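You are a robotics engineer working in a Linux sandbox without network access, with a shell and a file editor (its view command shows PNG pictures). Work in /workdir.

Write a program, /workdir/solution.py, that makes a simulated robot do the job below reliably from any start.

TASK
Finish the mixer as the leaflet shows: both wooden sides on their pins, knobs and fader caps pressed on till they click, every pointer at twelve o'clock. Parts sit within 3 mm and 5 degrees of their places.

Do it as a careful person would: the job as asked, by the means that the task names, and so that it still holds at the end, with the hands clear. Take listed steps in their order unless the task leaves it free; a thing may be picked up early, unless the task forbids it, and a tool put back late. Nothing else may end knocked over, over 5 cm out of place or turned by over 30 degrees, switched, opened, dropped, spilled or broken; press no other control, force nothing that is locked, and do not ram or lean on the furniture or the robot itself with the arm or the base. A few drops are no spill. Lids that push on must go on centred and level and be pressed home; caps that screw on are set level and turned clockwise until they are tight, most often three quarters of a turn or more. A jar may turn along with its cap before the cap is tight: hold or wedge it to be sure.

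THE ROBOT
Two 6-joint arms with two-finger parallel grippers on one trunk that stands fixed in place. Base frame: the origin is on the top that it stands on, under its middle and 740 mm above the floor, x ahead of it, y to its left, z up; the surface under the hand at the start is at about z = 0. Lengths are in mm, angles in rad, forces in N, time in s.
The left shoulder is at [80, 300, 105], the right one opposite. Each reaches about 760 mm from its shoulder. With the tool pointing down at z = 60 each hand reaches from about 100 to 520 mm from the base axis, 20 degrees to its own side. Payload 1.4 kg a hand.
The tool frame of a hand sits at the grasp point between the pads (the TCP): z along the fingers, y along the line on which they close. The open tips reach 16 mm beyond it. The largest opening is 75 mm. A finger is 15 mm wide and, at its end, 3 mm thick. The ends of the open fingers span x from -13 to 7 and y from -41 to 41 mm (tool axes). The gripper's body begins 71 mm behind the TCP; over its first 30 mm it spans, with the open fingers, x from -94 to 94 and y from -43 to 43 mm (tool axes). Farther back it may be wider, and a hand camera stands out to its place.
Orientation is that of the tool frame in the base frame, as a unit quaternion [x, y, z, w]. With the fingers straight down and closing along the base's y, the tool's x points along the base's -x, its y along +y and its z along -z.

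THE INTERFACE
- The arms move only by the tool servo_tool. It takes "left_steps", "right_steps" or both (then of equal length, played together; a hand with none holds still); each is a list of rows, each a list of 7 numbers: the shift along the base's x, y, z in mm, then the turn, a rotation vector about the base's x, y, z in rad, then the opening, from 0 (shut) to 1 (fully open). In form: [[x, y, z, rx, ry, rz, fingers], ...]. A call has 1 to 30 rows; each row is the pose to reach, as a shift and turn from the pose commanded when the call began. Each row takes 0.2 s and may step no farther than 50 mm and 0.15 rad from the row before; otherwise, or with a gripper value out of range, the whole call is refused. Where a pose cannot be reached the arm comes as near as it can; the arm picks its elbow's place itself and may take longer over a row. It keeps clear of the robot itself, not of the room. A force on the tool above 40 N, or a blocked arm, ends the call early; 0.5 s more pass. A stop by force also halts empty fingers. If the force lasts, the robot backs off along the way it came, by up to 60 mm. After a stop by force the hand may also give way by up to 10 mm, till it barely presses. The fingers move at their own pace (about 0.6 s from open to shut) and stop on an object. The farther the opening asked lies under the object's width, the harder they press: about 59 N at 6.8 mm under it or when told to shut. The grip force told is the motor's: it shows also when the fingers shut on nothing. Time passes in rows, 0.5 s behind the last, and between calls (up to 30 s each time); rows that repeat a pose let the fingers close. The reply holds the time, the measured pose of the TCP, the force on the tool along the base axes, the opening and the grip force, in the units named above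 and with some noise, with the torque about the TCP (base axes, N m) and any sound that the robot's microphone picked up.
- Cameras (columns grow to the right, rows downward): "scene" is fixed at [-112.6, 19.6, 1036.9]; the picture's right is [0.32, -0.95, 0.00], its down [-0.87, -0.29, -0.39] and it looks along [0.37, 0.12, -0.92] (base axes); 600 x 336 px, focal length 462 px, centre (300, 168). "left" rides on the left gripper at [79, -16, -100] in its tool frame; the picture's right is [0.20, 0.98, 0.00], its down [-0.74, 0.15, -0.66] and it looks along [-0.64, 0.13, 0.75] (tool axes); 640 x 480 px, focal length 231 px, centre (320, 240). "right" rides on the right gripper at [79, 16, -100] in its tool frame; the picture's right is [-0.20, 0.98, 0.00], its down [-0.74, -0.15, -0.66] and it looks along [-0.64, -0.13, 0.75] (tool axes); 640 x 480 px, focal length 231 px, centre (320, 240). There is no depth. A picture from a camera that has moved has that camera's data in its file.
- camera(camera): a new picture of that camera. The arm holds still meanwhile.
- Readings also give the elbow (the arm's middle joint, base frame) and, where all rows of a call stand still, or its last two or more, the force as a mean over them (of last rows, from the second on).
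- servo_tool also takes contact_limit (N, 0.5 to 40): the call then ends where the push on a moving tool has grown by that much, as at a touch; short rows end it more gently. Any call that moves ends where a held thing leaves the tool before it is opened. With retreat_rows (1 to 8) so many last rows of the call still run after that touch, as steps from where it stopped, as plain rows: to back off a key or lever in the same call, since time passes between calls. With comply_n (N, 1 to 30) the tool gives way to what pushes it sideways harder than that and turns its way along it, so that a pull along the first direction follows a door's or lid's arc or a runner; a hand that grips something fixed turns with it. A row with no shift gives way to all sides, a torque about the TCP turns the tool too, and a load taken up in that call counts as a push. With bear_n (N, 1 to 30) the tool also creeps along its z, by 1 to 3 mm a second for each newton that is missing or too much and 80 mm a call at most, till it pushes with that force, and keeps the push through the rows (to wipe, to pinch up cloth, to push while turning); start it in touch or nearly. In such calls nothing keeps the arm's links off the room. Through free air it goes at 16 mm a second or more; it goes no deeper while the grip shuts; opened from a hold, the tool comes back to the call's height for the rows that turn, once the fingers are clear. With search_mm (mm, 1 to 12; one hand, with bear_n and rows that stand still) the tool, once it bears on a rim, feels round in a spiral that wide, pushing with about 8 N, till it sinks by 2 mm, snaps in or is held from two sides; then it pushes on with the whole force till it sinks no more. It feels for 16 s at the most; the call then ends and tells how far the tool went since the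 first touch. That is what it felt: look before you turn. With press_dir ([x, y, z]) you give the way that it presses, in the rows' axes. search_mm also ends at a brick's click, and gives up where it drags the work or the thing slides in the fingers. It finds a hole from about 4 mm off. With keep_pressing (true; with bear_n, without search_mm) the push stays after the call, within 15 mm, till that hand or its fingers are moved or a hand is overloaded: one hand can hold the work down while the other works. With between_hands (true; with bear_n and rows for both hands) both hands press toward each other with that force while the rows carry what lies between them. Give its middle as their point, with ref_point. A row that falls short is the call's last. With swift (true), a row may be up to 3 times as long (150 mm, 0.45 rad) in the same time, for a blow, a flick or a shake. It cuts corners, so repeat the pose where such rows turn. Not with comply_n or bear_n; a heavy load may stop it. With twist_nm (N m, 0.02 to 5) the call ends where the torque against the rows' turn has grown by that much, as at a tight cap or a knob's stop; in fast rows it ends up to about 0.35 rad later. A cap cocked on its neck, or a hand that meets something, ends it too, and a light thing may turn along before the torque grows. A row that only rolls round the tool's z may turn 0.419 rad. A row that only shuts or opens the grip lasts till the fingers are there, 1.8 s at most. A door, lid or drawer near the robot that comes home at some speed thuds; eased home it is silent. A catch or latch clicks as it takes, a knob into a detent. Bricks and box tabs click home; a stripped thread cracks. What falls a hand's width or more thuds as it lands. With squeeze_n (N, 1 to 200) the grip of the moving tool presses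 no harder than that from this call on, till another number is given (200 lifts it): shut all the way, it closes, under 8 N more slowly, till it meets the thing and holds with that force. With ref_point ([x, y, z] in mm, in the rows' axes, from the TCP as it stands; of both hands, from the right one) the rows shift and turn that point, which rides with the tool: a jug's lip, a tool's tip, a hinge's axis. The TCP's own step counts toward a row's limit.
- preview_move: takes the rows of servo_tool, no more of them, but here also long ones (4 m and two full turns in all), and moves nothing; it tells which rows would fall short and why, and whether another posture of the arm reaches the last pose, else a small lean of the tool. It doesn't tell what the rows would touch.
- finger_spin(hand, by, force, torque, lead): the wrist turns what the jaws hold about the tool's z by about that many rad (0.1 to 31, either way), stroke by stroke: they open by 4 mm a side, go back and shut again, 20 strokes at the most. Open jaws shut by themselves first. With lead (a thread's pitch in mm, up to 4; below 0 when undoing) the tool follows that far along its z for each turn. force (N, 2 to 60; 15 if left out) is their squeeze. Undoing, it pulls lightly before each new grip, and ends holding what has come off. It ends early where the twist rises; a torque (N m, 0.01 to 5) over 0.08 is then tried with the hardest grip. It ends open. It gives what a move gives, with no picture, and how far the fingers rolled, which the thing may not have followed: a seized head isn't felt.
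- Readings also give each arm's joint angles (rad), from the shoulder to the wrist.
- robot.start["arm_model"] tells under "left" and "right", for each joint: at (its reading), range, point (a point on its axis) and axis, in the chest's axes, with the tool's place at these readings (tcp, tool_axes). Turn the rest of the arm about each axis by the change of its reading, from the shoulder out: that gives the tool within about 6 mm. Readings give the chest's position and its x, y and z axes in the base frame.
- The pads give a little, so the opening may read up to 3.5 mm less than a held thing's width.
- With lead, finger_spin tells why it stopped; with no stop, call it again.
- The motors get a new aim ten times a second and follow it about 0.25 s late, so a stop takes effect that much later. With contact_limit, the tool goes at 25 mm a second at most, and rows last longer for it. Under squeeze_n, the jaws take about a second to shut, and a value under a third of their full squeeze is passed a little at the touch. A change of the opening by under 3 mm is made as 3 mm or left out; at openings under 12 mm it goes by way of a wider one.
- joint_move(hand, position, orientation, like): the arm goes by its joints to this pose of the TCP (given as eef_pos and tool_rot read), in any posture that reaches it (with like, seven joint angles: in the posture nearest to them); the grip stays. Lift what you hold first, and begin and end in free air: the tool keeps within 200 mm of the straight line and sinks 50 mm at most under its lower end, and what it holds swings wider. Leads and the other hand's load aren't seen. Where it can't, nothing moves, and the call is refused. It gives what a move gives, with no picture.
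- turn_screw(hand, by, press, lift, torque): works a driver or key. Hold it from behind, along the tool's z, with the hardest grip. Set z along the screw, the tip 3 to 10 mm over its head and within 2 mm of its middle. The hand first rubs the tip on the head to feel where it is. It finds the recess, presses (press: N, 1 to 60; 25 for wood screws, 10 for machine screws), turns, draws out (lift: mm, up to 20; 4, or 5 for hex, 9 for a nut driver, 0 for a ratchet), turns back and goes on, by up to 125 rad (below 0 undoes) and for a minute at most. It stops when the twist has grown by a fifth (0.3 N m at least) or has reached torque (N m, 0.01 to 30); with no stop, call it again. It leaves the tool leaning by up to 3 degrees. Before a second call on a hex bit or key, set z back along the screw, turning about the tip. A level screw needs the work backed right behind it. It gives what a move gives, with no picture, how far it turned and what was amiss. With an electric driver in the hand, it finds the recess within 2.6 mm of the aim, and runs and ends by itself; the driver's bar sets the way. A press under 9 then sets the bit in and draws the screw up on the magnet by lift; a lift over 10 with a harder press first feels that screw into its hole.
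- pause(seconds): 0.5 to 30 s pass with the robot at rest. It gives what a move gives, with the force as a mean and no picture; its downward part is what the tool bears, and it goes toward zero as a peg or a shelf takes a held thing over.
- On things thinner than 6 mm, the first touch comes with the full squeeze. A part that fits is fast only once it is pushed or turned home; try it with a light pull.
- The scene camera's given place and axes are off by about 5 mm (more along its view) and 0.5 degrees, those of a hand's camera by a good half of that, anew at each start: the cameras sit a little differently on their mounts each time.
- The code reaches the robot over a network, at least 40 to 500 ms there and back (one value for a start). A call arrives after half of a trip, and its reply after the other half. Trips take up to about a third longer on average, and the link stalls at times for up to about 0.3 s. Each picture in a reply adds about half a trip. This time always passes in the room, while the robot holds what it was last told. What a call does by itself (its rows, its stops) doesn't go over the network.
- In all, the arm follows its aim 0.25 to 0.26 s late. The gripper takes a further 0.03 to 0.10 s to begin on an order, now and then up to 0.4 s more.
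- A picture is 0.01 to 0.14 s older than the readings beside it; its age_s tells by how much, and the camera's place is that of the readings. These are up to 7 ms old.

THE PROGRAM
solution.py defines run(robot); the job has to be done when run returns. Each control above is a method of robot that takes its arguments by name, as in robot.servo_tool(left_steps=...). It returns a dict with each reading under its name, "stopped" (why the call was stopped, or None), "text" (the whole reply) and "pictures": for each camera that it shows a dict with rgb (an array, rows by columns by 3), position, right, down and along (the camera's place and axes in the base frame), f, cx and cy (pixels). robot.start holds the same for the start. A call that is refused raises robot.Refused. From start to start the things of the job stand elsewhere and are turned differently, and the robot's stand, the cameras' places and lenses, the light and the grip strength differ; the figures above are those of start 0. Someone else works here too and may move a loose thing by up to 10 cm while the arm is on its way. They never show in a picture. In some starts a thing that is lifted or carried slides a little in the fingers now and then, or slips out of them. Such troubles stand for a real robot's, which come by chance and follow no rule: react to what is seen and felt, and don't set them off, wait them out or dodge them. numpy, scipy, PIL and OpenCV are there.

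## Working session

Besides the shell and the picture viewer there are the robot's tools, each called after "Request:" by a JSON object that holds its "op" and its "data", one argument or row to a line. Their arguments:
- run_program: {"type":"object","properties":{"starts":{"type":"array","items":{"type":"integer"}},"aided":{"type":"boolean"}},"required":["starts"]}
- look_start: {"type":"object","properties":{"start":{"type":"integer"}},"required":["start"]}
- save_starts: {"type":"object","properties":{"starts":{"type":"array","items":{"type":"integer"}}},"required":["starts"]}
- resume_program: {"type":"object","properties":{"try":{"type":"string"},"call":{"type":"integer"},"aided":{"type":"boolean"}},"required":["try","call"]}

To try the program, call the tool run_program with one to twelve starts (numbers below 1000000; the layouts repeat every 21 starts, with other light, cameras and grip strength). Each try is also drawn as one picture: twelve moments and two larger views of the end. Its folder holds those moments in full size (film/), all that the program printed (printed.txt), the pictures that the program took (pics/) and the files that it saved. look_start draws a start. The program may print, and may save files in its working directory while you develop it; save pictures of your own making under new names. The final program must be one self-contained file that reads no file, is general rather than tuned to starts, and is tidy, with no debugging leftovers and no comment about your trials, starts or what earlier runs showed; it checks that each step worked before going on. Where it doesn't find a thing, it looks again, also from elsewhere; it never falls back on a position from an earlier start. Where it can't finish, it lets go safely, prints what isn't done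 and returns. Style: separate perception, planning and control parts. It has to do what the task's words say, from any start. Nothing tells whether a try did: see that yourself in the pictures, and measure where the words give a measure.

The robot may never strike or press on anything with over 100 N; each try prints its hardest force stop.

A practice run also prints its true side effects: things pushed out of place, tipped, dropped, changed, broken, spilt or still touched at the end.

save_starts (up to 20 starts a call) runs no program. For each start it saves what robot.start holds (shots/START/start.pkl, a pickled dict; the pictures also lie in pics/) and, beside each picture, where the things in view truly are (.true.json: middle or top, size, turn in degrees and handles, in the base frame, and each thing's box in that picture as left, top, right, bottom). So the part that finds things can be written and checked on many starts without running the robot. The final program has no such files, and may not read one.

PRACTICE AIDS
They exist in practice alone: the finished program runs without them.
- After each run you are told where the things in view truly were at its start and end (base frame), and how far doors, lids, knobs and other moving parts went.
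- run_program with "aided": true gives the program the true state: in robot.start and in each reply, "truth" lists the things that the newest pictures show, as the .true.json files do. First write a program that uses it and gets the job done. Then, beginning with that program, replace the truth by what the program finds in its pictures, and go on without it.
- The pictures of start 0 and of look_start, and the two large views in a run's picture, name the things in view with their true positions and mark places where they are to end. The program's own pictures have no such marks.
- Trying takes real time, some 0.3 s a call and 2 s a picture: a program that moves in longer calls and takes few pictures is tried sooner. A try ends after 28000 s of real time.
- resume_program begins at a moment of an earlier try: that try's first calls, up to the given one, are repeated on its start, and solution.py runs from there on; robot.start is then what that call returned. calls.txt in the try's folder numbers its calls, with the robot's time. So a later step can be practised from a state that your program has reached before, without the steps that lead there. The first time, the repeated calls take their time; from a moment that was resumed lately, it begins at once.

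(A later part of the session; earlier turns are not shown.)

```bash
cd /workdir; cat src/g_job.py
```

```text
# =============================================================================
# The job
# =============================================================================

NUDGES = ((0, 0), (0, 0), (1.2, 0), (-1.2, 0), (0, 1.2), (0, -1.2), (2.4, 0), (-2.4, 0))    # of each try, tool axes
PRESS_FORCES = (14, 20, 27)
SURE = 1.1      # the support from which a sighted part is taken for real


class Job:
    """Surveys the table, then brings the parts to their slots in the leaflet's order."""

    def __init__(self, robot):
        self.calibration = Calibration()
        self.scene = Scene(self.calibration)
        self.planner = Planner(self.scene)
        self.arms = {side: Arm(robot, name, self.calibration) for name, side in SIDES.items()}
        self.arm = self.arms[SIDES["left"]]
        self.hold = None
        self.face_views = []        # (view, the faceplate's pose in its camera's frame)

    # ---- Getting about ----

    def route(self, goal, opening=None):
        load = self.hold.points if self.hold else np.zeros((0, 3))
        return self.planner.route(self.arm.side, self.arm.q, goal, opening or self.arm.opening, load)

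    def climb(self, tool):
        """Waypoints from just over a tool pose up to where the hand and its load can travel."""
        rise = CARRY_HEIGHT - (apply(tool, self.hold.points)[:, Z].min() if self.hold else tool[Z, 3] - FINGERTIP)
        return self.planner.climb(self.arm.side, tool, max(rise, 51), self.arm.opening)

    def park(self):
        self.arm.move(self.route(parked(self.arm.side)))

    def use(self, side):
        if side != self.arm.side:
            self.park()
            self.arm = self.arms[side]

    def view_from(self, q):
        self.arm.settle(self.route(q), grip=0)
        return self.arm.look()

    # ---- Looking ----

    def survey(self):
        """Find the mixer, calibrate the arms on it, and map the parts and the clutter."""
        for arm in self.arms.values():
            arm.move([ring_posture(arm.q[0], *HIGH_RING[1:]), parked(arm.side)], grip=0)
        high, low = {}, {}
        for side, arm in self.arms.items():
            for views, sweep in ((high, HIGH_RING), (low, LOW_RING)):
                views[side] = []
                for q in sweep_postures(side, *sweep):
                    arm.settle(q)
                    views[side].append(arm.look())
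            arm.move(parked(side))
        mixer = find_mixer(sum([*low.values(), *high.values()], []))
        if mixer is None:
            raise Fault("the mixer was not found")
        self.calibration.set_mixer(mixer)
        log("mixer", mixer[:2, 3], np.degrees(yaw_of(mixer)))  #DBG
        self.planner.sides = [side for side in self.arms if self.calibrate(side)]
        if not self.planner.sides:
            raise Fault("no arm could be calibrated")
        sweeps = [views[side] for side in self.planner.sides for views in (high, low)]
        views = sum(sweeps, []) + [view for view, _ in self.face_views if view.side in self.planner.sides]
        for view in views:
            view.locate(self.calibration)
        self.scene.tints = {side: table_tint(low[side]) for side in self.planner.sides}
        for view in views:
            self.scene.note_parts(view)
        self.scene.map_clutter(np.vstack([stereo_points(*pair) for sweep in sweeps for pair in zip(sweep, sweep[1:])]))
        log("sides", self.planner.sides, "parts", [len(self.scene.candidates(k)) for k in STEPS], len(self.scene.parts))  #DBG

    def calibrate(self, side):
        """Look at the faceplate from many postures. True if enough of the views showed it."""
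        fixes = 0
        scores = []  #DBG
        for q in self.planner.calibration_postures(side):
            self.use(side)
            view, face = self.view_from(q), self.calibration.face()
            fix = track_face(view, face)
            if fix.score < 60 or not fixes:
                fix = better_fix(fix, search_face(view, face, 60, rad(np.arange(-10, 11, 2)), rad(np.linspace(-5, 5, 5))))
            scores.append(round(fix.score))  #DBG
            if fix.score > 25:
                self.face_views.append((view, self.calibration.note_face(side, view.q, fix.pose, fix.covariance)))
                fixes += 1
        log("calibrated", side, scores)  #DBG
        return fixes >= 4

    def read_face(self, view):
        """The faceplate's pose in the base frame as this view has it; the mixer may have been moved."""
        face = self.calibration.face()
        fix = better_fix(track_face(view, face), search_face(view, face, 130, rad(np.arange(-45, 46, 3)), [0]))
        offset = invert(face) @ view.pose @ fix.pose
        log("  face", round(fix.score), tw(offset))  #DBG
        if fix.score < 18:
            raise Fault("the faceplate was not recognised")
        if norm(offset[:2, 3]) > 6 or abs(yaw_of(offset)) > rad(2.5):
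            self.calibration.set_mixer(face @ offset)
        seen = self.calibration.note_face(view.side, view.q, fix.pose, fix.covariance)
        view.locate(self.calibration)
        return view.pose @ seen

    def sight(self, part):
        """Bring a loose part up to date from a new view. Returns how its pose has changed."""
        view, expected = self.arm.look(), part.pose
        guesses = [part.pose] if part in self.scene.note_parts(view, part) else []
        guesses += [expected] if part.kind is not SIDE_PANEL else []
        pose = next((pose for pose in (recognise(view, part.kind, guess) for guess in guesses) if pose is not None), None)
        if pose is None:
            self.scene.parts.remove(part)
            raise Fault("it is not where it was seen")
        period = part.kind.period
        part.pose = pose @ turn(Z, np.round(yaw_of(invert(pose) @ expected) / period) * period)
        return invert(expected) @ part.pose

    def look_around(self, kind):
        """Search the table until enough parts of a kind are known."""
        for sweep in (LOW_RING, None, HIGH_RING):
            for side in sorted(self.planner.sides, key=lambda side: side != self.arm.side):
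                self.use(side)
                for q in sweep_postures(side, *sweep) if sweep else self.planner.calibration_postures(side):
                    self.scene.note_parts(self.view_from(q))
                    if len(self.scene.candidates(kind, SURE)) == len(self.scene.open_slots(kind)):
                        return

    def find_levers(self, kind):
        for slot in self.scene.open_slots(kind):
            slot.y = find_lever([(view, view.pose @ seen) for view, seen in self.face_views], slot.x)
        log("levers", [round(slot.y, 1) for slot in self.scene.open_slots(kind)])  #DBG

    # ---- Taking a part ----

    def inspect(self, move):
        """Look at the move's part from above, and plan the move again on what that shows."""
        self.use(move.side)
        hover = self.planner.above(move.side, move.part.pose @ move.grasp, 105, move.opening)
        with self.planner.attempt(move):
            self.arm.settle(self.route(hover, move.opening), move.opening)
        change = self.sight(move.part)
        log("  hover", tw(change))  #DBG
        return self.planner.next_move([move.part], [move.slot], move.side)

    def approach(self, move):
        """Bring the open fingers just over the part, and find its exact pose from there."""
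        arm, planned = self.arm, move.part.pose @ move.grasp
        descent = self.climb(planned)[::-1]
        with self.planner.attempt(move):
            arm.move(self.route(descent[0], move.opening), move.opening)
            if not arm.can_reach(np.array([*descent, arm.joints(planned, -4)])):
                raise Fault("the robot's body is in the way")
            arm.settle(descent)
        change = self.sight(move.part)
        log("  close", 1, tw(change))  #DBG
        if norm(change[:2, 3]) > 8 or abs(yaw_of(change)) > rad(20):
            raise Fault("it has moved")

    def pick(self, move):
        arm, part, kind = self.arm, move.part, move.kind
        self.approach(move)
        tool = part.pose @ move.grasp
        with self.planner.attempt(move):
            if self.planner.pick_costs(move.side, part)[move.choice] == np.inf:
                raise Fault("there is no room for the fingers")
            height = arm.lower(tool, np.linspace(22, 0, 8)) if kind is SIDE_PANEL else arm.touch_down(tool)
            log("  down", tw(invert(tool) @ arm.tool), "h", round(height, 1))  #DBG
            if height > (4 if kind is SIDE_PANEL else 9):
                raise Fault("the fingers landed on something")
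            if kind is not SIDE_PANEL:
                self.calibration.note_touch(arm.side, arm.q, invert(move.grasp)[:3, 3], 0, 1.5)
            arm.set_grip(0)
            log("  grip", arm.opening)  #DBG
            if not 2 * kind.half[X] - 4 < arm.opening < np.ptp(apply(invert(move.grasp), kind.corners)[:, Y]) + 2.5:
                arm.set_grip(move.opening)
                raise Fault("it was not gripped")
        self.scene.parts.remove(part)
        self.hold = Hold(move, self.calibration, invert(move.grasp))
        arm.move(self.climb(tool))

    def release(self, opening):
        self.arm.set_grip(opening)
        self.hold = None

    def put_down(self, place):
        move, arm = self.hold.move, self.arm
        tool = place @ invert(self.hold.in_tool)
        descent = self.climb(tool)[::-1]
        arm.settle(self.route(descent[0]) + descent)
        height = arm.touch_down(tool)
        log("  put down", place[:2, 3], round(height, 1))  #DBG
        self.release(move.opening)
        self.scene.parts.append(Part(move.kind, place, 4.0, 300.0))
        arm.move(self.climb(tool))

    # ---- Fitting a part ----

    def line_up(self, place):
        """Hover with the part over a place on the faceplate. Returns the tool pose that would put it there."""
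        tool = self.calibration.face() @ place @ invert(self.hold.in_tool)
        for _ in range(3):
            self.arm.settle(self.arm.joints(tool, LINE_UP_HEIGHT))
            view = self.arm.look()
            face = self.read_face(view)
            self.hold.follow(view)
            tool = face @ place @ invert(self.hold.in_tool)
            error = to_twist(invert(shift(z=LINE_UP_HEIGHT) @ tool) @ self.arm.tool)
            log("  lined up", tw(from_twist(error)))  #DBG
            if norm(error[3:5]) < 3.5 and norm(error[:3]) < rad(3):
                return tool
        raise Fault("it could not be lined up")

    def engage(self, slot, place):
        """Start the part on its pins, shaft or lever. Returns the tool pose that puts it level with the faceplate."""
        arm, kind = self.arm, slot.kind
        for nudge in NUDGES:
            tool, start = self.line_up(place) @ shift(*nudge), LINE_UP_HEIGHT
            if kind is SIDE_PANEL:
                start, outward = -12, self.calibration.face()[:3, X] * 2 * np.sign(slot.x)
                if arm.lower(shift(*outward) @ tool, np.linspace(19, start, 9)) > start + 5:
                    log("  caught on the edge")  #DBG
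                    continue
            steps = np.r_[np.arange(start - kind.entry - 2, 3.5, -2), 3:-5:-1, -6, -8]
            miss = arm.lower(tool, kind.entry + steps) - kind.entry
            log("  engage", nudge, round(miss, 1), tw(invert(tool) @ arm.tool)[3:5])  #DBG
            if miss < -4:
                return tool
            if kind is not SIDE_PANEL and abs(miss) > 1:
                self.hold.deepen(miss)
        raise Fault("it would not go on")

    def press_home(self, seated):
        """Push the held part onto its seat, harder each time, until it clicks or, if it is a side, lies flat."""
        arm, kind, point = self.arm, self.hold.kind, self.hold.in_tool[:3, 3]
        if kind is SIDE_PANEL:
            arm.lower(seated, np.linspace(12, -1, 8))
            log("  lowered", tw(invert(seated) @ arm.tool))  #DBG
        for force in PRESS_FORCES:
            arm.press(seated, point, force)
            if kind is SIDE_PANEL and arm.tool[Z, 3] < seated[Z, 3] + 2.5:
                return
            if arm.clicked:
                self.calibration.note_touch(arm.side, arm.q, point, FACE_HEIGHT + kind.seat, 0.6)
                return
        raise Fault("it would not go home")

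    def let_go_and_check(self, kind, place, seated):
        """Leave a fitted part and look at it. Returns its home and its pose, in the base frame."""
        arm = self.arm
        self.release(arm.opening + 10)
        arm.settle(arm.joints(seated, [10, 20, 30]))
        view = arm.look()
        face = self.read_face(view)
        self.face_views.append((view, invert(view.pose) @ face))
        home = face @ place @ shift(z=kind.seat)
        pose, share = fit_standing(view, kind, home)
        log("  check", round(share, 2), tw(invert(home) @ pose))  #DBG
        return home, pose

    def fit(self, move):
        arm, slot, kind, hold = self.arm, move.slot, move.kind, self.hold
        if not hold.measure(arm.look()):
            raise Fault("it was not seen in the fingers")
        place = shift(slot.x, slot.y) @ turn(Z, move.flip)
        seated = self.calibration.face() @ place @ shift(z=kind.seat) @ invert(hold.in_tool)
        arm.move(self.route(self.climb(seated)[-1]))
        arm.clicked = False
        test = kind.colour == "red" and len(self.scene.open_slots(kind)) == 3  #DBG
        seated = shift(z=kind.seat) @ self.engage(slot, place @ turn(Z, rad(9) * test))
        self.press_home(seated)
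        slot.filled = True
        home, pose = self.let_go_and_check(kind, place, seated)
        for _ in range(2):
            error = yaw_of(invert(home) @ pose)
            if kind.form != "knob" or abs(error) < rad(3.2):
                break
            arm.lower(pose @ invert(hold.in_tool), np.linspace(27, 1, 9))
            arm.set_grip(0)
            path = pose @ turn(Z, np.minimum(np.arange(1, 9) / 4, 1) * -error) @ invert(hold.in_tool)
            arm.move(arm._shaken(arm.joints(path, 1.0), np.linspace(1, 0.5, 8)))
            seated = path[-1]
            log("  turned", tw(invert(seated) @ arm.tool), arm.reply[arm.name + "_torque"])  #DBG
            arm.move([arm.q] * 2)
            home, pose = self.let_go_and_check(kind, place, seated)
        arm.move(self.climb(seated)[1:])

    # ---- The leaflet's steps ----

    def recover(self):
        """Get the hand empty and up in free air."""
        arm = self.arm
        for _ in range(4):
            if self.hold and arm.opening < 2 * self.hold.kind.half[X] - 5:
                log("  lost it", arm.tool[:3, 3].round())  #DBG
                self.hold = None
                arm.look()  #DBG
            try:
                if arm.tool[Z, 3] < 110:
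                    arm.move(self.climb(arm.tool))
                if self.hold:
                    self.put_down(self.planner.place_to_rest(self.hold.move))
                return
            except Fault as fault:
                print(f"While backing off: {fault}")

    def complete(self, kind):
        """Fill the slots of one kind of part."""
        if kind.form == "cap":
            self.find_levers(kind)
        searches = 0
        for _ in range(4 * len(kind.places) + 8):
            parts, slots = self.scene.candidates(kind, 0 if searches else SURE), self.scene.open_slots(kind)
            if not slots:
                return
            try:
                move = self.planner.next_move(parts, slots, self.arm.side) if parts else None
                if move is None:
                    if searches == 2:
                        return
                    searches += 1
                    log("looking around for", kind.name)  #DBG
                    self.look_around(kind)
                    continue
                log(kind.name, describe(move), self.arm.reply["clock"])  #DBG
                move = self.inspect(move)
                if move and move.side == self.arm.side:
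                    log("  ->", describe(move))  #DBG
                    self.pick(move)
                    if move.place is None:
                        self.fit(move)
                    else:
                        self.put_down(move.place)
            except Fault as fault:
                print(f"{kind.name}: {fault}")
                self.recover()


def run(robot):
    job = Job(robot)
    start_log(job, robot)  #DBG
    try:
        job.survey()
        for kind in STEPS:
            job.complete(kind)
        job.park()
    except Fault as fault:
        print(f"Stopped: {fault}")
    finally: end_log(job)  #DBG
    missing = [slot.kind.name for slot in job.scene.slots if not slot.filled]
    print("Not fitted: " + ", ".join(missing) if missing else "The mixer is finished.")
```

```bash
cd /workdir; sed -n 1,330p src/d_percep.py
```

```text
# =============================================================================
# Perception
# =============================================================================

class View:
    """One picture of a hand camera, with the arm's state when it was taken."""

    def __init__(self, picture, side, q, opening, calibration):
        self.rgb, self.focal = picture["rgb"], picture["f"]
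        self.centre = np.array([picture["cx"], picture["cy"]], float)
        self.size = np.array(self.rgb.shape[1::-1])
        self.side, self.q, self.opening = side, q, opening
        self.locate(calibration)

    def locate(self, calibration):
        self.pose, self.eye = calibration.camera(self.side, self.q), calibration.eye(self.side)

    @property
    def tool(self):
        return self.pose @ invert(self.eye)

    def project(self, points):
        """Where points of the base frame show."""
        points = (points - self.pose[:3, 3]) @ self.pose[:3, :3]
        return points[..., :2] / np.maximum(points[..., 2:], 1.0) * self.focal + self.centre

    def contains(self, pixels, margin=0):
        return ((pixels > margin) & (pixels < self.size - margin)).all(-1)

    def shows(self, pixels):
        """Which of these pixels lie in the picture and beside the hand."""
        shown = self.contains(pixels, 6)
        shown[shown] = ~self.hand_mask[tuple(pixels[shown].astype(int).T[::-1])]
        return shown

    def on_level(self, pixels, z):
        """Where the rays through these pixels meet a horizontal plane."""
        rays = np.c_[(pixels - self.centre) / self.focal, np.ones(len(pixels))] @ self.pose[:3, :3].T
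        return self.pose[:3, 3] + rays * ((z - self.pose[Z, 3]) / np.minimum(rays[:, 2:], -1e-3))

    def silhouette(self, points):
        return cv2.convexHull(np.clip(self.project(points), -3000, 3000).astype(np.float32))[:, 0]

    def mask(self, bodies, margin):
        """The pixels within a margin of convex bodies, each given by its corners."""
        mask = np.zeros(self.rgb.shape[:2], np.uint8)
        for corners in bodies:
            cv2.fillConvexPoly(mask, self.silhouette(corners).astype(np.int32), 1)
        return cv2.dilate(mask, np.ones((2 * margin + 1,) * 2, np.uint8)) > 0

    @cached_property
    def hand_mask(self):
        bodies = [lattice([-70, 8], [-46, 46], [-68, -101]), lattice([-70, 0], [-32, 32], [-101, -125])]
        for finger in SIDES.values():
            corners = finger_corners(self.opening, finger)
            bodies += [np.vstack(pair) for pair in zip(corners, corners[1:])]
        return self.mask([apply(self.tool, body) for body in bodies], 4)


def sample(image, pixels):
    """The image's values at a two-dimensional array of pixel positions."""
    pixels = (pixels - 0.5).astype(np.float32)
    return cv2.remap(image, pixels[..., 0], pixels[..., 1], cv2.INTER_CUBIC, borderMode=cv2.BORDER_REPLICATE)


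# ---- The faceplate ----------------------------------------------------------

def bright_spots(view):
    """Centres of small bright marks, as directions in the camera frame."""
    grey = view.rgb.astype(np.float32).mean(2)
    ground = cv2.medianBlur(grey.astype(np.uint8), 11).astype(np.float32)
    rise = np.clip(grey - ground, 0, None)
    count, labels, stats, _ = cv2.connectedComponentsWithStats((rise > np.maximum(10, 0.2 * ground)).astype(np.uint8))
    grown = np.where(labels > 0, labels, cv2.dilate(labels.astype(np.float32), np.ones((3, 3))).astype(int)).ravel()
    rows, columns = np.indices(grey.shape) + 0.5
    mass = np.bincount(grown, rise.ravel(), count) + 1e-9
    centres = np.stack([np.bincount(grown, (rise * c).ravel(), count) / mass for c in (columns, rows)], 1)
    whole = (stats[:, :2] > 0).all(1) & (stats[:, :2] + stats[:, 2:4] < view.size).all(1)
    return (centres[whole & (stats[:, 4] <= 110)] - view.centre) / view.focal


@dataclass
class FaceFix:
    """The faceplate's pose in a camera's frame. The score counts the marks that fit."""
    pose: np.ndarray
    covariance: np.ndarray = None
    score: float = 0.0


def lock_on_marks(pose, spots, focal):
    """Refine the faceplate's pose by pairing its marks with the nearest bright spots."""
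    for reach in (3, 3, 3, 2.5, 2, 1.5, 1, 0.5, 0.5):
        points = apply(pose, MARKS)
        depth = np.maximum(points[:, Z], 1.0)
        expected = points[:, :2] / depth[:, None]
        distance, nearest = spots.query(expected)
        limit = np.maximum(reach / depth, 0.7 / focal)
        paired = (distance < limit) & (depth > 30)
        if paired.sum() < 10:
            return FaceFix(pose)
        (x, y), near, zero = expected[paired].T, 1 / depth[paired], np.zeros(paired.sum())
        weight = np.tile(1 / np.hypot(1, 3 * distance[paired] / limit[paired]), 2)
        slope = np.r_[np.c_[-x * y, 1 + x * x, -y, near, zero, -x * near],
                      np.c_[-1 - y * y, x * y, x, zero, near, -y * near]] * weight[:, None]
        error = (spots.data[nearest[paired]] - expected[paired]).T.ravel() * weight
        information = slope.T @ slope + 1e-12 * np.eye(6)
        pose = from_twist(np.linalg.solve(information, slope.T @ error)) @ pose
    score = np.exp(-(distance[paired] * focal / 0.4) ** 2).sum()
    return FaceFix(pose, np.linalg.inv(information) * (0.4 / focal) ** 2, score)


def better_fix(fix, rival):
    """The first fix, unless the rival is clearly better."""
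    return rival if rival.score > 1.1 * fix.score + 3 else fix


def track_face(view, face):
    """The faceplate's pose, given that it is within a few mm of where it is expected.

    The faders' ticks also fit when they are one place off, so those poses get their chance.
    """
    spots = cKDTree(bright_spots(view))
    fix = lock_on_marks(invert(view.pose) @ face, spots, view.focal)
    rivals = [lock_on_marks(fix.pose @ shift(y=step), spots, view.focal) for step in (-TICK_PITCH, TICK_PITCH)]
    return better_fix(fix, max(rivals, key=lambda rival: rival.score))


def search_face(view, face, reach, yaws, tilts):
    """The faceplate's pose, by a vote over shifts, turns and camera tilts about the expected one."""
    spots = cKDTree(bright_spots(view))
    pixels = spots.data * view.focal + view.centre
    expected_camera, guesses = view.pose, []
    for about_x, about_y in itertools.product(tilts, tilts):
        view.pose = expected_camera @ from_twist([about_x, about_y, 0, 0, 0, 0])
        found = view.on_level(pixels, FACE_HEIGHT)[:, :2] - face[:2, 3]
        found = found[norm(found) < reach + 130]
        for yaw in yaw_of(face) + yaws:
            cells = ((found[:, None] - apply(turn(Z, yaw), MARKS)[:, :2]).reshape(-1, 2) + reach) / 2
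            cells = cells[((cells >= 0) & (cells < reach)).all(1)].astype(int)
            votes = np.bincount(cells @ [reach, 1], minlength=reach ** 2).reshape(reach, reach).astype(np.float32)
            votes = cv2.GaussianBlur(votes, (0, 0), 0.7) - cv2.GaussianBlur(votes, (0, 0), 3)
            for _ in range(2):
                i, j = np.unravel_index(votes.argmax(), votes.shape)
                place = face[:3, 3] + [2 * i + 1 - reach, 2 * j + 1 - reach, 0]
                guesses.append((votes[i, j], invert(view.pose) @ shift(*place) @ turn(Z, yaw)))
                votes[max(i - 2, 0):i + 3, max(j - 2, 0):j + 3] = 0
    view.pose = expected_camera
    guesses.sort(key=lambda guess: -guess[0])
    return max((lock_on_marks(pose, spots, view.focal) for _, pose in guesses[:30]), key=lambda fix: fix.score)


def find_mixer(views):
    """The faceplate's rough pose, from wherever small bright marks crowd together; or None."""
    crowds = []
    for view in views:
        places = view.on_level(bright_spots(view) * view.focal + view.centre, FACE_HEIGHT)
        places = places[norm(places - view.pose[:3, 3]) < 520]
        if len(places):
            crowd = max(norm(places[:, None] - places) < 110, key=np.sum)
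            crowds.append((crowd.sum(), view, places[crowd].mean(0)))
    best_score, best_pose = 40.0, None
    for _, view, middle in sorted(crowds, key=lambda crowd: -crowd[0]):
        fix = search_face(view, shift(*middle), 100, rad(np.arange(0, 360, 3)), rad([-3, 0, 3]))
        if fix.score > best_score:
            best_score, best_pose = fix.score, view.pose @ fix.pose
        if best_score > 90:
            break
    return best_pose


def lever_evidence(view, face, channel, ys):
    """For each y, how clearly both ends of a light blade show on this fader's dark slot."""
    camera, step = apply(invert(face), view.pose[None, :3, 3])[0], ys[1] - ys[0]
    pixels = view.project(apply(face, lattice([channel], ys, [1.0])))
    light = np.log(sample(view.rgb.astype(np.float32).mean(2), pixels[None])[0].clip(0) + 15)
    usable = view.shows(pixels) & (ys > ys[0] + 1.5) & (ys < ys[-1] - 1.5)
    rise = ndimage.gaussian_filter1d(light, 0.7 / step, order=1) / step * usable
    overhang = (ys - camera[Y]) * min(1 / abs(channel - camera[X]), 8.5 / camera[Z])
    ends = [-end * np.interp(ys + end * (BLADE_HALF + np.maximum(end * overhang, 0)), ys, rise) for end in (-1, 1)]
    return np.minimum(*ends).clip(0) * np.exp(-abs(overhang) / 3) * norm(np.gradient(pixels, axis=0))


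def find_lever(sightings, channel):
    """The y of a fader's lever, from views with the faceplate's pose in each."""
    ys = np.arange(*FADER_TRAVEL, 0.1)
    return ys[sum(lever_evidence(view, face, channel, ys) for view, face in sightings).argmax()]


# ---- Loose parts ------------------------------------------------------------

HUES = {"red": (-30, 20, 0.45), "yellow": (-105, -68, 0.5),
        "green": (-168, -120, 0.4), "blue": (105, 152, 0.33)}       # from, to (degrees), least depth


@dataclass(eq=False)
class Part:
    """A part on the table. Support grows with each sighting; doubt is less for a near and full view."""
    kind: Kind
    pose: np.ndarray
    support: float
    doubt: float

    def overlaps(self, other):
        offset = abs((invert(self.pose) @ other.pose)[:2, 3])
        return other.kind is self.kind and (offset < ((25, 130) if self.kind.form == "side" else 20)).all()


def table_tint(views):
    """The colour that the grey table has in these views of one camera."""
    colours = []
    for view in views:
        pixels = lattice(np.arange(10, view.size[0], 12), np.arange(10, 0.4 * view.size[1], 12))
        places = view.on_level(pixels, 0)
        columns, rows = pixels[(places[:, X] > 0) & (norm(places - view.pose[:3, 3]) < 500)].astype(int).T
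        colours.append(view.rgb[rows, columns])
    return np.median(np.vstack(colours), 0)


def log_colours(view, tint):
    return np.log(cv2.GaussianBlur(view.rgb * (1 / tint).astype(np.float32), (0, 0), 0.8) + 0.07)


def colour_masks(view, tint):
    """For each colour, pairs of masks: pixels that clearly have it, and those that may."""
    logs = log_colours(view, tint)
    redness, blueness = logs[..., 0] - logs[..., 1], logs[..., 2] - logs[..., 1]
    hue, depth = np.degrees(np.arctan2(blueness, redness)), np.hypot(redness, blueness)
    masks = {colour: [((hue > low) & (hue < high) & (depth > least),) * 2]
             for colour, (low, high, least) in HUES.items()}
    light = cv2.morphologyEx(logs.mean(2), cv2.MORPH_CLOSE, np.ones((3, 3), np.uint8))
    levels = [(light > level) & (depth < 0.3) for level in np.arange(-0.3, 1.1, 0.11)]
    masks["white"] = list(zip(levels[1:], levels))
    wood = (redness + 0.45 * blueness > 0.08) & (redness > 0.12) & (redness < 0.5) & (blueness < 0) & (light > -1.2)
    masks["walnut"] = [(wood, wood)]
    return masks


def fill_of(hull, layers):
    """The area within a convex outline, and each layer's count of pixels there."""
    low = np.maximum(hull.min(0).astype(int), 0)
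    high = np.maximum(hull.max(0).astype(int) + 1, 0)
    window = layers[low[1]:high[1], low[0]:high[0]]
    if not window.size:
        return np.zeros(layers.shape[2])
    inside = cv2.fillConvexPoly(np.zeros(window.shape[:2], np.uint8), np.int32((hull - low - 0.5) * 8), 1, shift=3)
    return window[inside > 0].sum(0)


def match_silhouette(view, kind, pose, layers):
    """Slide and turn a standing part until it covers the colour best. Returns its pose and the match."""
    core = kind.corners[kind.corners[:, Z] > 0] if kind.colour == "white" else kind.corners
    halo = kind.corners + [5, 60 if kind is SIDE_PANEL else 5, 5] * np.sign(kind.corners - [0, 0, kind.half[Z]])
    least_shown = 0.25 if kind is SIDE_PANEL else 0.75

    def match(pose):
        hull = view.silhouette(apply(pose, core))
        clear, _, seen = fill_of(hull, layers)
        around = fill_of(view.silhouette(apply(pose, halo)), layers)[1]
        around -= fill_of(view.silhouette(apply(pose, kind.corners)), layers)[1]
        return clear / (max(seen, least_shown * cv2.contourArea(hull), 1) + around)

    best, lever = match(pose), kind.half[Y]
    for step in (32, 16, 8, 4, 2, 1) if kind.form == "side" else (2, 1):
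        moves = [shift(x=step), shift(y=step)] + [turn(Z, step / lever)] * (kind.form != "knob")
        moves += [invert(move) for move in moves]
        for _ in range(4):
            score, moved = max(((match(pose @ move), pose @ move) for move in moves), key=lambda pair: pair[0])
            if score <= best:
                break
            best, pose = score, moved
    return pose, best


def find_parts(view, tint, kinds, blind):
    """The standing parts that a view shows outside its blind pixels."""
    found, masks = [], colour_masks(view, tint)
    for kind in kinds:
        height = kind.height * (0.85 if kind.colour == "white" else 0.5)
        for clear, maybe in masks[kind.colour]:
            layers = np.dstack([clear & ~blind, maybe & ~blind, ~blind])
            _, labels, stats, centres = cv2.connectedComponentsWithStats(layers[..., 0].astype(np.uint8))
            places = view.on_level(centres + 0.5, height)
            distances = norm(places - view.pose[:3, 3])
            depths = (places - view.pose[:3, 3]) @ view.pose[:3, Z]
            sizes = stats[:, 4] * (depths / view.focal) ** 2 * depths / distances / (4 * kind.half[X] * kind.half[Y])
            for i in np.flatnonzero((stats[:, 4] > 20) & (sizes > 0.25) & (sizes < 4.5) & (places[:, X] > -45)
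                                    & (places[:, X] < 700) & (distances < 700)):
                spread = np.cov(view.on_level(np.argwhere(labels == i)[:, ::-1] + 0.5, height)[:, :2].T)
                across = np.linalg.eigh(spread)[1][:, 0]
                start = shift(*places[i, :2]) @ turn(Z, np.arctan2(across[Y], across[X]))
                pose, match = match_silhouette(view, kind, start, layers)
                if match > (0.72 if kind is SIDE_PANEL else 0.62):
                    pose = pose @ turn(Z, pointer_turn(view, kind, pose)) if kind.form == "knob" else pose
                    hull = view.silhouette(apply(pose, kind.corners))
                    hidden = max(1 - fill_of(hull, layers)[2] / cv2.contourArea(hull), 0)
                    found.append(Part(kind, pose, match, distances[i] * (1 + 2 * hidden) / match))
    found.sort(key=lambda part: -part.support)
    return [part for i, part in enumerate(found) if not any(map(part.overlaps, found[:i]))]


# ---- The exact pose of one part ---------------------------------------------

def ink(view, kind):
    """An image in which the part's pointer or line is bright."""
    rgb = view.rgb.astype(np.float32)
    return rgb.min(2) if kind.colour in ("red", "blue") else -rgb.max(2)


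def marking(kind):
    """Points along a knob's pointer or a cap's line, and the direction across it."""
    if kind.form == "knob":
        return lattice([0], np.linspace(1.3, kind.half[Y] - 2.4, 8), [kind.height]), np.array([1.0, 0, 0])
    return lattice(np.linspace(-4, 4, 8), [0], [kind.height]), np.array([0, 1.0, 0])


def pointer_turn(view, kind, pose):
    """How far a knob's pointer is turned from the pose's y axis, roughly."""
    angles = rad(np.arange(-180, 180, 4))
    rays = apply(pose @ turn(Z, angles), marking(kind)[0][1:-1])
    strength = sample(ink(view, kind), view.project(rays)).mean(1)
    return angles[ndimage.gaussian_filter1d(strength, 2, mode="wrap").argmax()]


def outline(view, kind, pose):
    """Points of the part on its silhouette, and the outward direction in the picture at each."""
    pixels = view.project(apply(pose, kind.corners))
    first = cv2.convexHull(pixels.astype(np.float32), returnPoints=False)[:, 0]
    second = np.roll(first, -1)
```

```bash
cd /workdir; sed -n 330,610p src/d_percep.py; cat dev/log.py dev/base.py dev/build.sh
```

```text
    second = np.roll(first, -1)
    along = pixels[second] - pixels[first]
    ends = np.r_[0, np.cumsum(norm(along))]
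    steps = np.arange(0.75, ends[-1], max(1.5, ends[-1] / 600))
    edge = np.searchsorted(ends, steps) - 1
    share = ((steps - ends[edge]) / norm(along)[edge])[:, None]
    normals = along[edge, ::-1] * [1, -1] / norm(along)[edge, None]
    normals *= np.sign(((pixels[first[edge]] - pixels.mean(0)) * normals).sum(1))[:, None]
    return kind.corners[first[edge]] * (1 - share) + kind.corners[second[edge]] * share, normals


def edge_offsets(image, pixels, normals, reach):
    """How far along each normal the strongest nearby edge lies, and its strength."""
    offsets = np.arange(-reach - 1, reach + 1.01, 0.5)
    profiles = sample(image, pixels[:, None] + offsets[:, None] * normals[:, None])
    slopes, offsets = norm(profiles[:, 2:] - profiles[:, :-2]), offsets[1:-1]
    peak = np.clip((slopes * np.exp(-(offsets / reach) ** 2 / 2)).argmax(1), 1, len(offsets) - 2)
    before, top, after = np.take_along_axis(slopes, peak[:, None] + [-1, 0, 1], 1).T
    return offsets[peak] + 0.25 * np.clip((before - after) / np.minimum(before - 2 * top + after, -1e-6), -2, 2), top


def line_offsets(view, kind, pose):
    """Points of the pointer or line, with normals, how far off it shows and its contrast."""
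    points, across = marking(kind)
    offsets = np.linspace(-2.4, 2.4, 25)
    pixels = view.project(apply(pose, points[:, None] + offsets[:, None] * across).reshape(len(points), -1, 3))
    profiles = sample(ink(view, kind), pixels)
    flanks = np.linspace(profiles[:, :2].mean(1), profiles[:, -2:].mean(1), len(offsets)).T
    contrast = (profiles - flanks).max(1)
    mass = np.clip(profiles - flanks - 0.25 * contrast[:, None], 1e-6, None)
    shown = (pixels * mass[..., None]).sum(1) / mass.sum(1)[:, None]
    centres = pixels[:, len(offsets) // 2]
    normal = (centres[-1] - centres[0])[::-1] * [1, -1] / norm(centres[-1] - centres[0])
    return points, np.tile(normal, (len(points), 1)), (shown - centres) @ normal, contrast


def fit_part(view, kind, pose, pivot, spread, held=False):
    """Refine a part's pose on its outline and marking. Returns it and the share of the outline that fits.

    The spread says how far the pose may be off: turns about and shifts along the pivot's axes.
    """
    rgb = view.rgb.astype(np.float32)
    image = np.dstack([rgb.mean(2) * (1.0 if kind.colour == "white" else 0.35),
                       rgb[..., 0] - rgb[..., 1], rgb[..., 2] - rgb[..., 1]])
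    prior, twist = np.array(spread, float) ** -2, np.zeros(6)
    start = invert(pivot) @ pose
    for stage, reach in enumerate((5, 4, 3, 2, 2, 1.5, 1.5)):
        pose = pivot @ from_twist(twist) @ start
        if stage == 3 and kind.form == "knob" and spread[Z] > 0.1:
            twist[Z] += pointer_turn(view, kind, pose)
            pose = pivot @ from_twist(twist) @ start
        points, normals = outline(view, kind, pose)
        pixels, in_tool = view.project(apply(pose, points)), apply(invert(view.tool) @ pose, points)
        if held and kind.form != "side":
            free = (in_tool[:, X] > FINGER_FRONT + 2) | (abs(in_tool[:, Y]) < view.opening / 2 - 2.5)
        else:
            free = view.shows(pixels)
        if free.sum() < 12:
            return pose, 0.0
        points, normals = points[free], normals[free]
        offsets, strength = edge_offsets(image, pixels[free], normals, reach)
        share = np.mean((abs(offsets) < 1) & (strength > 5))
        weights = np.clip(strength / 15, 0, 1) ** 2 / 0.6 ** 2
        if stage >= 3 and kind.form != "side":
            on_line, across, line, contrast = line_offsets(view, kind, pose)
            points, normals, offsets = np.r_[points, on_line], np.r_[normals, across], np.r_[offsets, line]
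            weights = np.r_[weights, np.clip(contrast / 20, 0, 1) ** 2 / 0.15 ** 2]
        trials = view.project(apply(pivot @ from_twist(twist + 1e-4 * np.eye(7, 6, -1)) @ start, points))
        slope = ((trials[1:] - trials[0]) * normals).sum(-1).T / 1e-4
        change = np.zeros(6)
        for tightness in (1.5, 3, 4.5, 6):
            robust = weights / (1 + ((offsets - slope @ change) * tightness / reach) ** 2)
            change = np.linalg.solve(slope.T @ (slope * robust[:, None]) + np.diag(prior),
                                     slope.T @ (robust * offsets) - prior * twist)
        twist += change
    return pivot @ from_twist(twist) @ start, share


def fit_standing(view, kind, pose):
    """The exact pose of a part that stands upright near this pose, and the share of its outline that fits."""
    turning, rising = (0.2 if kind.form == "knob" else 0.08), (3 if kind is SIDE_PANEL else 0.01)
    return fit_part(view, kind, pose, pose, [1e-4, 1e-4, turning, 3, 3, rising])


def recognise(view, kind, pose):
    """The exact pose of a part that stands within a few mm of this pose, or None.

    This goes by outline and marking, so it also works in the hand's deep shadow.
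    """
    fits = [fit_standing(view, kind, pose @ shift(x, y)) for x, y in ((0, 0), (0, 5), (0, -5), (4, 0), (-4, 0))]
    if kind is not SIDE_PANEL:
        fits = [fit for fit in fits if np.median(line_offsets(view, kind, fit[0])[3]) > 14]
    best = max((share for _, share in fits), default=0)
    log("  recognise", np.round([f[1] for f in fits], 2))  #DBG
    return next((pose for pose, share in fits if share > max(best - 0.08, 0.4)), None)


class Hold:
    """Where a part sits in the fingers, kept relative to the hand's camera."""

    def __init__(self, move, calibration, in_tool):
        self.move, self.kind, self.calibration = move, move.kind, calibration
        self.in_camera = invert(calibration.eye(move.side)) @ in_tool

    @property
    def in_tool(self):
        return self.calibration.eye(self.move.side) @ self.in_camera

    @property
    def points(self):
        return apply(self.in_tool, lattice([-1, 1], np.linspace(-1, 1, 7), [0]) * self.kind.half)

    def _fit(self, view, spread, drops):
        poses = view.pose @ self.in_camera @ shift(z=-np.array(drops))
        fits = [fit_part(view, self.kind, pose, pose, spread, held=True) for pose in poses]
        pose, share = max(fits[0], *((pose, share - 0.1) for pose, share in fits), key=lambda fit: fit[1])
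        log("  hold", np.round([f[1] for f in fits], 2), tw(invert(view.pose @ self.in_camera) @ pose))  #DBG
        if share > 0.4:
            self.in_camera = invert(view.pose) @ pose
        return share > 0.4

    def measure(self, view):
        """Find the part right after it was gripped, when its height in the fingers is known."""
        if self.kind is SIDE_PANEL:
            return self._fit(view, [0.02, 0.003, 0.03, 1.5, 4, 2], [0])
        return self._fit(view, [0.003, 0.003, 0.05, 2.5, 2.5, 0.01], [0])

    def follow(self, view):
        """Find the part again; it may have slid down since."""
        if self.kind is SIDE_PANEL:
            return self._fit(view, [0.02, 0.001, 0.01, 0.2, 2, 2], [0, 4, 8])
        return self._fit(view, [0.003, 0.003, 0.02, 0.2, 0.2, 3], [0, 4, 8])

    def deepen(self, drop):
        """The part proved to hang that much lower. It looks as it did, so it lies farther along the line of sight."""
        sight = apply(self.in_camera, [[0, 0, self.kind.height]])[0]
        self.in_camera = shift(*sight * drop / -(sight @ self.in_camera[:3, Z])) @ self.in_camera


# ---- Everything else on the table -------------------------------------------

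def stereo_points(first, second):
    """Points on textured things above the table that two neighbouring views both show."""
    focal, size = 150.0, (520, 330)
    baseline = second.pose[:3, 3] - first.pose[:3, 3]
    right = baseline / norm(baseline)
    down = np.cross(first.pose[:3, Z] + second.pose[:3, Z], right)
    axes = np.c_[right, down / norm(down), np.cross(right, down / norm(down))]
    lens = np.array([[focal, 0, size[0] / 2], [0, focal, size[1] / 2], [0, 0, 1]])
    images, usable = [], []
    for view in (first, second):
        own = np.array([[view.focal, 0, view.centre[0] - 0.5], [0, view.focal, view.centre[1] - 0.5], [0, 0, 1]])
        warp = lens @ axes.T @ view.pose[:3, :3] @ np.linalg.inv(own)
        grey = cv2.GaussianBlur(cv2.cvtColor(view.rgb, cv2.COLOR_RGB2GRAY), (0, 0), 0.8)
        images.append(cv2.warpPerspective(grey, warp, size))
        usable.append(cv2.erode(cv2.warpPerspective(np.uint8(~view.hand_mask), warp, size), np.ones((7, 7))) > 0)
    matcher = cv2.StereoSGBM_create(0, 80, 5, P1=200, P2=1600, disp12MaxDiff=1, uniquenessRatio=12,
                                    speckleWindowSize=200, speckleRange=1)
    disparity = matcher.compute(*images) / 16
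    texture = cv2.blur(abs(cv2.Sobel(np.log(images[0] + np.float32(15)), -1, 1, 0)), (5, 5))
    rows, columns = np.nonzero((disparity > 8) & usable[0] & (texture > 0.1))
    both = usable[1][rows, np.maximum(columns - disparity[rows, columns].round().astype(int), 0)]
    rows, columns = rows[both], columns[both]
    rays = np.c_[columns, rows, np.ones(len(rows))] @ np.linalg.inv(lens).T @ axes.T
    rays *= (focal * norm(baseline) / disparity[rows, columns])[:, None]
    points, ranges, height = first.pose[:3, 3] + rays, norm(rays), first.pose[Z, 3]
    return points[(ranges > 0.76 * height) & (ranges < 2 * height) & (points[:, Z] > 14 + 0.03 * ranges)
                  & (points[:, Z] < height - 110)]


def seen_through(view, tint, points):
    """Which points have nothing but bare table behind them in this view, so that nothing is there."""
    logs, window = log_colours(view, tint), np.ones((9, 9), np.uint8)
    even = cv2.morphologyEx(logs[..., 1], cv2.MORPH_GRADIENT, window) < 0.16
    bare = even & (np.ptp(logs, axis=2) < 0.16) & (abs(logs[..., 1] + 0.05) < 0.35)
    pixels = view.project(points)
    through = view.shows(pixels) & (points[:, Z] < view.pose[Z, 3] - 0.4 * norm(points - view.pose[:3, 3]))
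    through[through] = bare[tuple(pixels[through].astype(int).T[::-1])]
    return through


# ---- All that is known of the table -----------------------------------------

@dataclass(eq=False)
class Slot:
    """A part's place on the faceplate."""
    kind: Kind
    x: float
    y: float
    filled: bool = False


def solid_distance(points, pose, half, rounded=False):
    """Distance to a box or an upright cylinder that stands on the pose; negative inside."""
    local = abs((points - pose[:3, 3]) @ pose[:3, :3] - [0, 0, half[Z]])
    if rounded:
        local[..., X], local[..., Y] = np.hypot(local[..., X], local[..., Y]), 0
    beyond = local - half
    return norm(np.maximum(beyond, 0)) + np.minimum(beyond.max(-1), 0)


class Scene:
    """The loose parts, the mixer's slots, and a distance map of everything else on the table."""

    CELL, CORNER, CELLS = 8.0, np.array([-160.0, -960.0, 0.0]), (125, 240, 50)

    def __init__(self, calibration):
        self.calibration = calibration
        self.slots = [Slot(kind, *place) for kind in STEPS for place in kind.places]
        self.parts = []
        self.tints = {}
        self.clutter = np.full(self.CELLS, 500.0)

    def open_slots(self, kind):
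        return [slot for slot in self.slots if slot.kind is kind and not slot.filled]

    def candidates(self, kind, least_support=0.0):
        """The best supported parts of a kind, one for each open slot."""
        parts = [part for part in self.parts if part.kind is kind and part.support > least_support]
        return sorted(parts, key=lambda part: -part.support)[:len(self.open_slots(kind))]

    def loose(self):
        return [part for kind in STEPS for part in self.candidates(kind)]

    def fitted(self):
        face = self.calibration.face()
        return [(slot.kind, face @ shift(slot.x, slot.y, slot.kind.seat)) for slot in self.slots if slot.filled]

    def note_parts(self, view, target=None):
        """Update the loose parts from a view, which is aimed at the target if any. Returns those that it shows."""
        mixer = [apply(self.calibration.face(), lattice([-1, 1], [-1, 1], [-3, 14]) * [*FACE_HALF, 1])]
        blind = view.hand_mask | view.mask(mixer + [apply(pose, kind.corners) for kind, pose in self.fitted()], 4)
        shown = []
        for sighting in find_parts(view, self.tints[view.side], filter(self.open_slots, STEPS), blind):
            known = next(filter(sighting.overlaps, self.parts), None)
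            if known is None:
                self.parts.append(known := Part(sighting.kind, sighting.pose, 0.0, np.inf))
            if known is target or sighting.doubt < 1.1 * known.doubt:
                known.pose, known.doubt = sighting.pose, sighting.doubt
            known.support = min(known.support + min((350 / sighting.doubt) ** 2, 2), 4)
            shown.append(known)
        blind |= view.mask([apply(part.pose, part.kind.corners) for part in shown if part.kind is SIDE_PANEL]
                           + [apply(self.calibration.face(), lattice([-1, 1], [-1, 1], [-48, 0]) * [*PLATE_HALF, 1])], 6)
        for part in [part for part in self.parts if part not in shown]:
            pixels = view.project(apply(part.pose, part.kind.corners))
            near = norm(part.pose[:3, 3] - view.pose[:3, 3]) < 300 and view.contains(pixels, 15).all()
            if near and part is not target and not blind[tuple(pixels.astype(int).T[::-1])].any():
                part.support -= 2 * (part.kind is SIDE_PANEL or recognise(view, part.kind, part.pose) is None)
        self.parts = [part for part in self.parts if part.support > 0]
        return shown

    def map_clutter(self, points, views):
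        """Build the distance map from surface points; all that lies under one counts as solid."""
        points = points[sum(seen_through(view, self.tints[view.side], points) for view in views) < 2]
        points = points[(self._mixer_distance(points) > 25) & (body_clearance(points[:, None] * [1, 1, 0]) > 58)]
        for part in self.loose():
            points = points[solid_distance(points, part.pose, part.kind.half) > 22]
        edges = [low + self.CELL * np.arange(count + 1) for low, count in zip(self.CORNER, self.CELLS)]
        counts = np.histogramdd(points, edges)[0]
        labels, count = ndimage.label(counts >= 2, np.ones((3, 3, 3)))
        surface = (np.bincount(labels.ravel()) >= 30)[labels] & (labels > 0)
        solid = np.logical_or.accumulate(surface[..., ::-1], 2)[..., ::-1]
        if solid.any():
            self.clutter = ndimage.distance_transform_edt(~solid) * self.CELL

    def _mixer_distance(self, points):
        return solid_distance(points, self.calibration.face() @ shift(z=-FACE_HEIGHT), np.r_[PLATE_HALF, 31])

    def clearance(self, points, ignore=None, fitting=False):
        """For each set of points, the gap to the nearest thing. A hand that fits a part may be on the mixer."""
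        cells = np.moveaxis((points - self.CORNER) / self.CELL - 0.5, -1, 0)
        gaps = ndimage.map_coordinates(self.clutter, cells, order=1, mode="nearest").min(-1) / 2 - 3
        if not fitting:
            gaps = np.minimum(gaps, self._mixer_distance(points).min(-1))
        low, high = points.min(-2), points.max(-2)
        for kind, pose in self.fitted() + [(part.kind, part.pose) for part in self.loose() if part is not ignore]:
            corners = apply(pose, kind.corners)
            near = (low < corners.max(0) + 30).all(-1) & (high > corners.min(0) - 30).all(-1)
            distances = solid_distance(points[near], pose, kind.half, kind.form == "knob")
            gaps[near] = np.minimum(gaps[near], distances.min(-1))
        return gaps


import pickle,traceback
np.set_printoptions(precision=1,suppress=True,linewidth=170)
LOG=[]; REC=[]; PICS=[0]
def log(*a):
    t=" ".join(str(x) for x in a); LOG.append(f"{PICS[0]:03d} {t}")
def tw(p): return (to_twist(p)*[57.3,57.3,57.3,1,1,1]).round(1)+0
def describe(m): return f"{'L' if m.side>0 else 'R'} at {m.part.pose[:2,3].round()} pitch {np.degrees(np.arcsin(-m.grasp[Z,X])):.0f} open {m.opening:.0f} cost {m.cost:.1f} slot {m.slot.x:.0f} {'RELAY' if m.place is not None else ''}"
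def start_log(job,robot):
    global print
    pr=print
    def print(*a): log("!!",*a); pr(*a)
    def counted(f):
        def g(**k):
            PICS[0]+=1; return f(**k)
        return g
    class R:
        Refused=robot.Refused; start=robot.start
        servo_tool=staticmethod(counted(robot.servo_tool)); camera=staticmethod(counted(robot.camera)); preview_move=staticmethod(counted(robot.preview_move))
    for a in job.arms.values(): a.robot=R
    look=Arm.look
    def rec(self):
        v=look(self); h=job.hold
        REC.append(dict(call=PICS[0],side=v.side,q=v.q,opening=v.opening,f=v.focal,centre=v.centre,state=job.calibration.state.copy(),hold=None if h is None else (STEPS.index(h.kind),h.in_camera.copy()),
                        parts=[(STEPS.index(p.kind),p.pose,p.support,p.doubt) for p in job.scene.parts],filled=[(s.filled,s.y) for s in job.scene.slots]))
        return v
    Arm.look=rec
def end_log(job):
    log("end",job.arm.reply["clock"],traceback.format_exc()[-1500:])
    open("log.txt","w").write("\n".join(LOG)+"\n")
    pickle.dump(dict(rec=REC,tints=job.scene.tints,cov=job.calibration.covariance,clutter=np.packbits(job.scene.clutter==0),sides=job.planner.sides),open("rec.pkl","wb"))
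def remarks(reply): return " | ".join(l for l in reply["text"].split("\n") if not l.startswith(("left_","right_","clock","chest")))[:300]
import glob
for _f in sorted(glob.glob('/workdir/src/[a-f]*_*.py')): exec(compile(open(_f).read(),_f,'exec'))
import pickle,time,sys
log=lambda *a:None
tw=lambda p:(to_twist(p)*[57.3,57.3,57.3,1,1,1]).round(1)+0
np.set_printoptions(precision=2,suppress=True,linewidth=170)
from PIL import Image
def load(run):
    views,truth,st,cov=pickle.load(open(f'/workdir/runs/{run}/survey.pkl','rb')); cal=Calibration(); cal.state,cal.covariance=st,cov
    out=[]
    for tag,p,side,q,op in views:
        v=View(p,side,q,op,cal); v.tag=tag; out.append(v)
    return out,truth,cal
def grid(ims,cols,out='/workdir/tmp/a.png',s=1):
    ims=[np.asarray(i) for i in ims]; ims=[np.dstack([i]*3) if i.ndim==2 else i for i in ims]
    h=max(i.shape[0] for i in ims); w=max(i.shape[1] for i in ims)
    ims=[np.pad(i,((0,h-i.shape[0]),(0,w-i.shape[1]),(0,0))) for i in ims]; ims+=[0*ims[0]]*(-len(ims)%cols)
    im=np.vstack([np.hstack(ims[i:i+cols]) for i in range(0,len(ims),cols)]).astype(np.uint8)
    if s!=1: im=cv2.resize(im,None,fx=s,fy=s,interpolation=cv2.INTER_AREA if s<1 else cv2.INTER_CUBIC)
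    Image.fromarray(im).save(out)
class Rec:
    def __init__(s,run):
        s.run=run; d=pickle.load(open(f'/workdir/runs/{run}/rec.pkl','rb')); s.d=d; s.rec={r['call']:r for r in d['rec']}; s.tints=d['tints']
        for r,f in zip(d['rec'],sorted(glob.glob(f'/workdir/runs/{run}/pics/*.png'),key=lambda f:int(f.split('/')[-1].split('_')[0]))[3:]): r['file']=f
    def get(s,call):
        r=s.rec[call]; cal=Calibration(); cal.state=r['state']; cal.covariance=s.d['cov'].copy()
        rgb=np.array(Image.open(r['file']).convert('RGB'))
        v=View(dict(rgb=rgb,f=r['f'],cx=r['centre'][0],cy=r['centre'][1]),r['side'],r['q'],r['opening'],cal); v.call=call
        sc=Scene(cal); sc.tints=s.tints; sc.parts=[Part(STEPS[k],p,su,do) for k,p,su,do in r['parts']]
        for sl,(f,y) in zip(sc.slots,r['filled']): sl.filled,sl.y=f,y
        v.hold=None if r['hold'] is None else (STEPS[r['hold'][0]],r['hold'][1])
        return v,sc
def draw(v,items=(),box=None,s=1,text=None):
    im=cv2.resize(v.rgb,None,fx=s,fy=s,interpolation=cv2.INTER_CUBIC)
    for k,p,c in items:
        cv2.polylines(im,[np.int32((v.silhouette(apply(p,k.corners))*s-.5)*8)],True,c,1,cv2.LINE_AA,3)
        if k.form!='side': cv2.polylines(im,[np.int32((v.project(apply(p,marking(k)[0][[0,-1]]))*s-.5)*8)],False,c,1,cv2.LINE_AA,3)
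    if box is not None:
        x,y,r=[int(b*s) for b in box]; im=np.pad(im,((r,r),(r,r),(0,0)))[max(y,0):max(y,0)+2*r,max(x,0):max(x,0)+2*r].copy()
    cv2.putText(im,str(text or v.call),(3,14),0,.5,(255,255,0)); return im
#!/bin/bash
cd /workdir
if [ "$1" = final ]; then cat src/[a-g]_*.py | grep -v '#DBG' > solution.py; else cat src/[a-g]_*.py dev/log.py > solution.py; fi
python3 -c "
import solution" && wc -l solution.py
```

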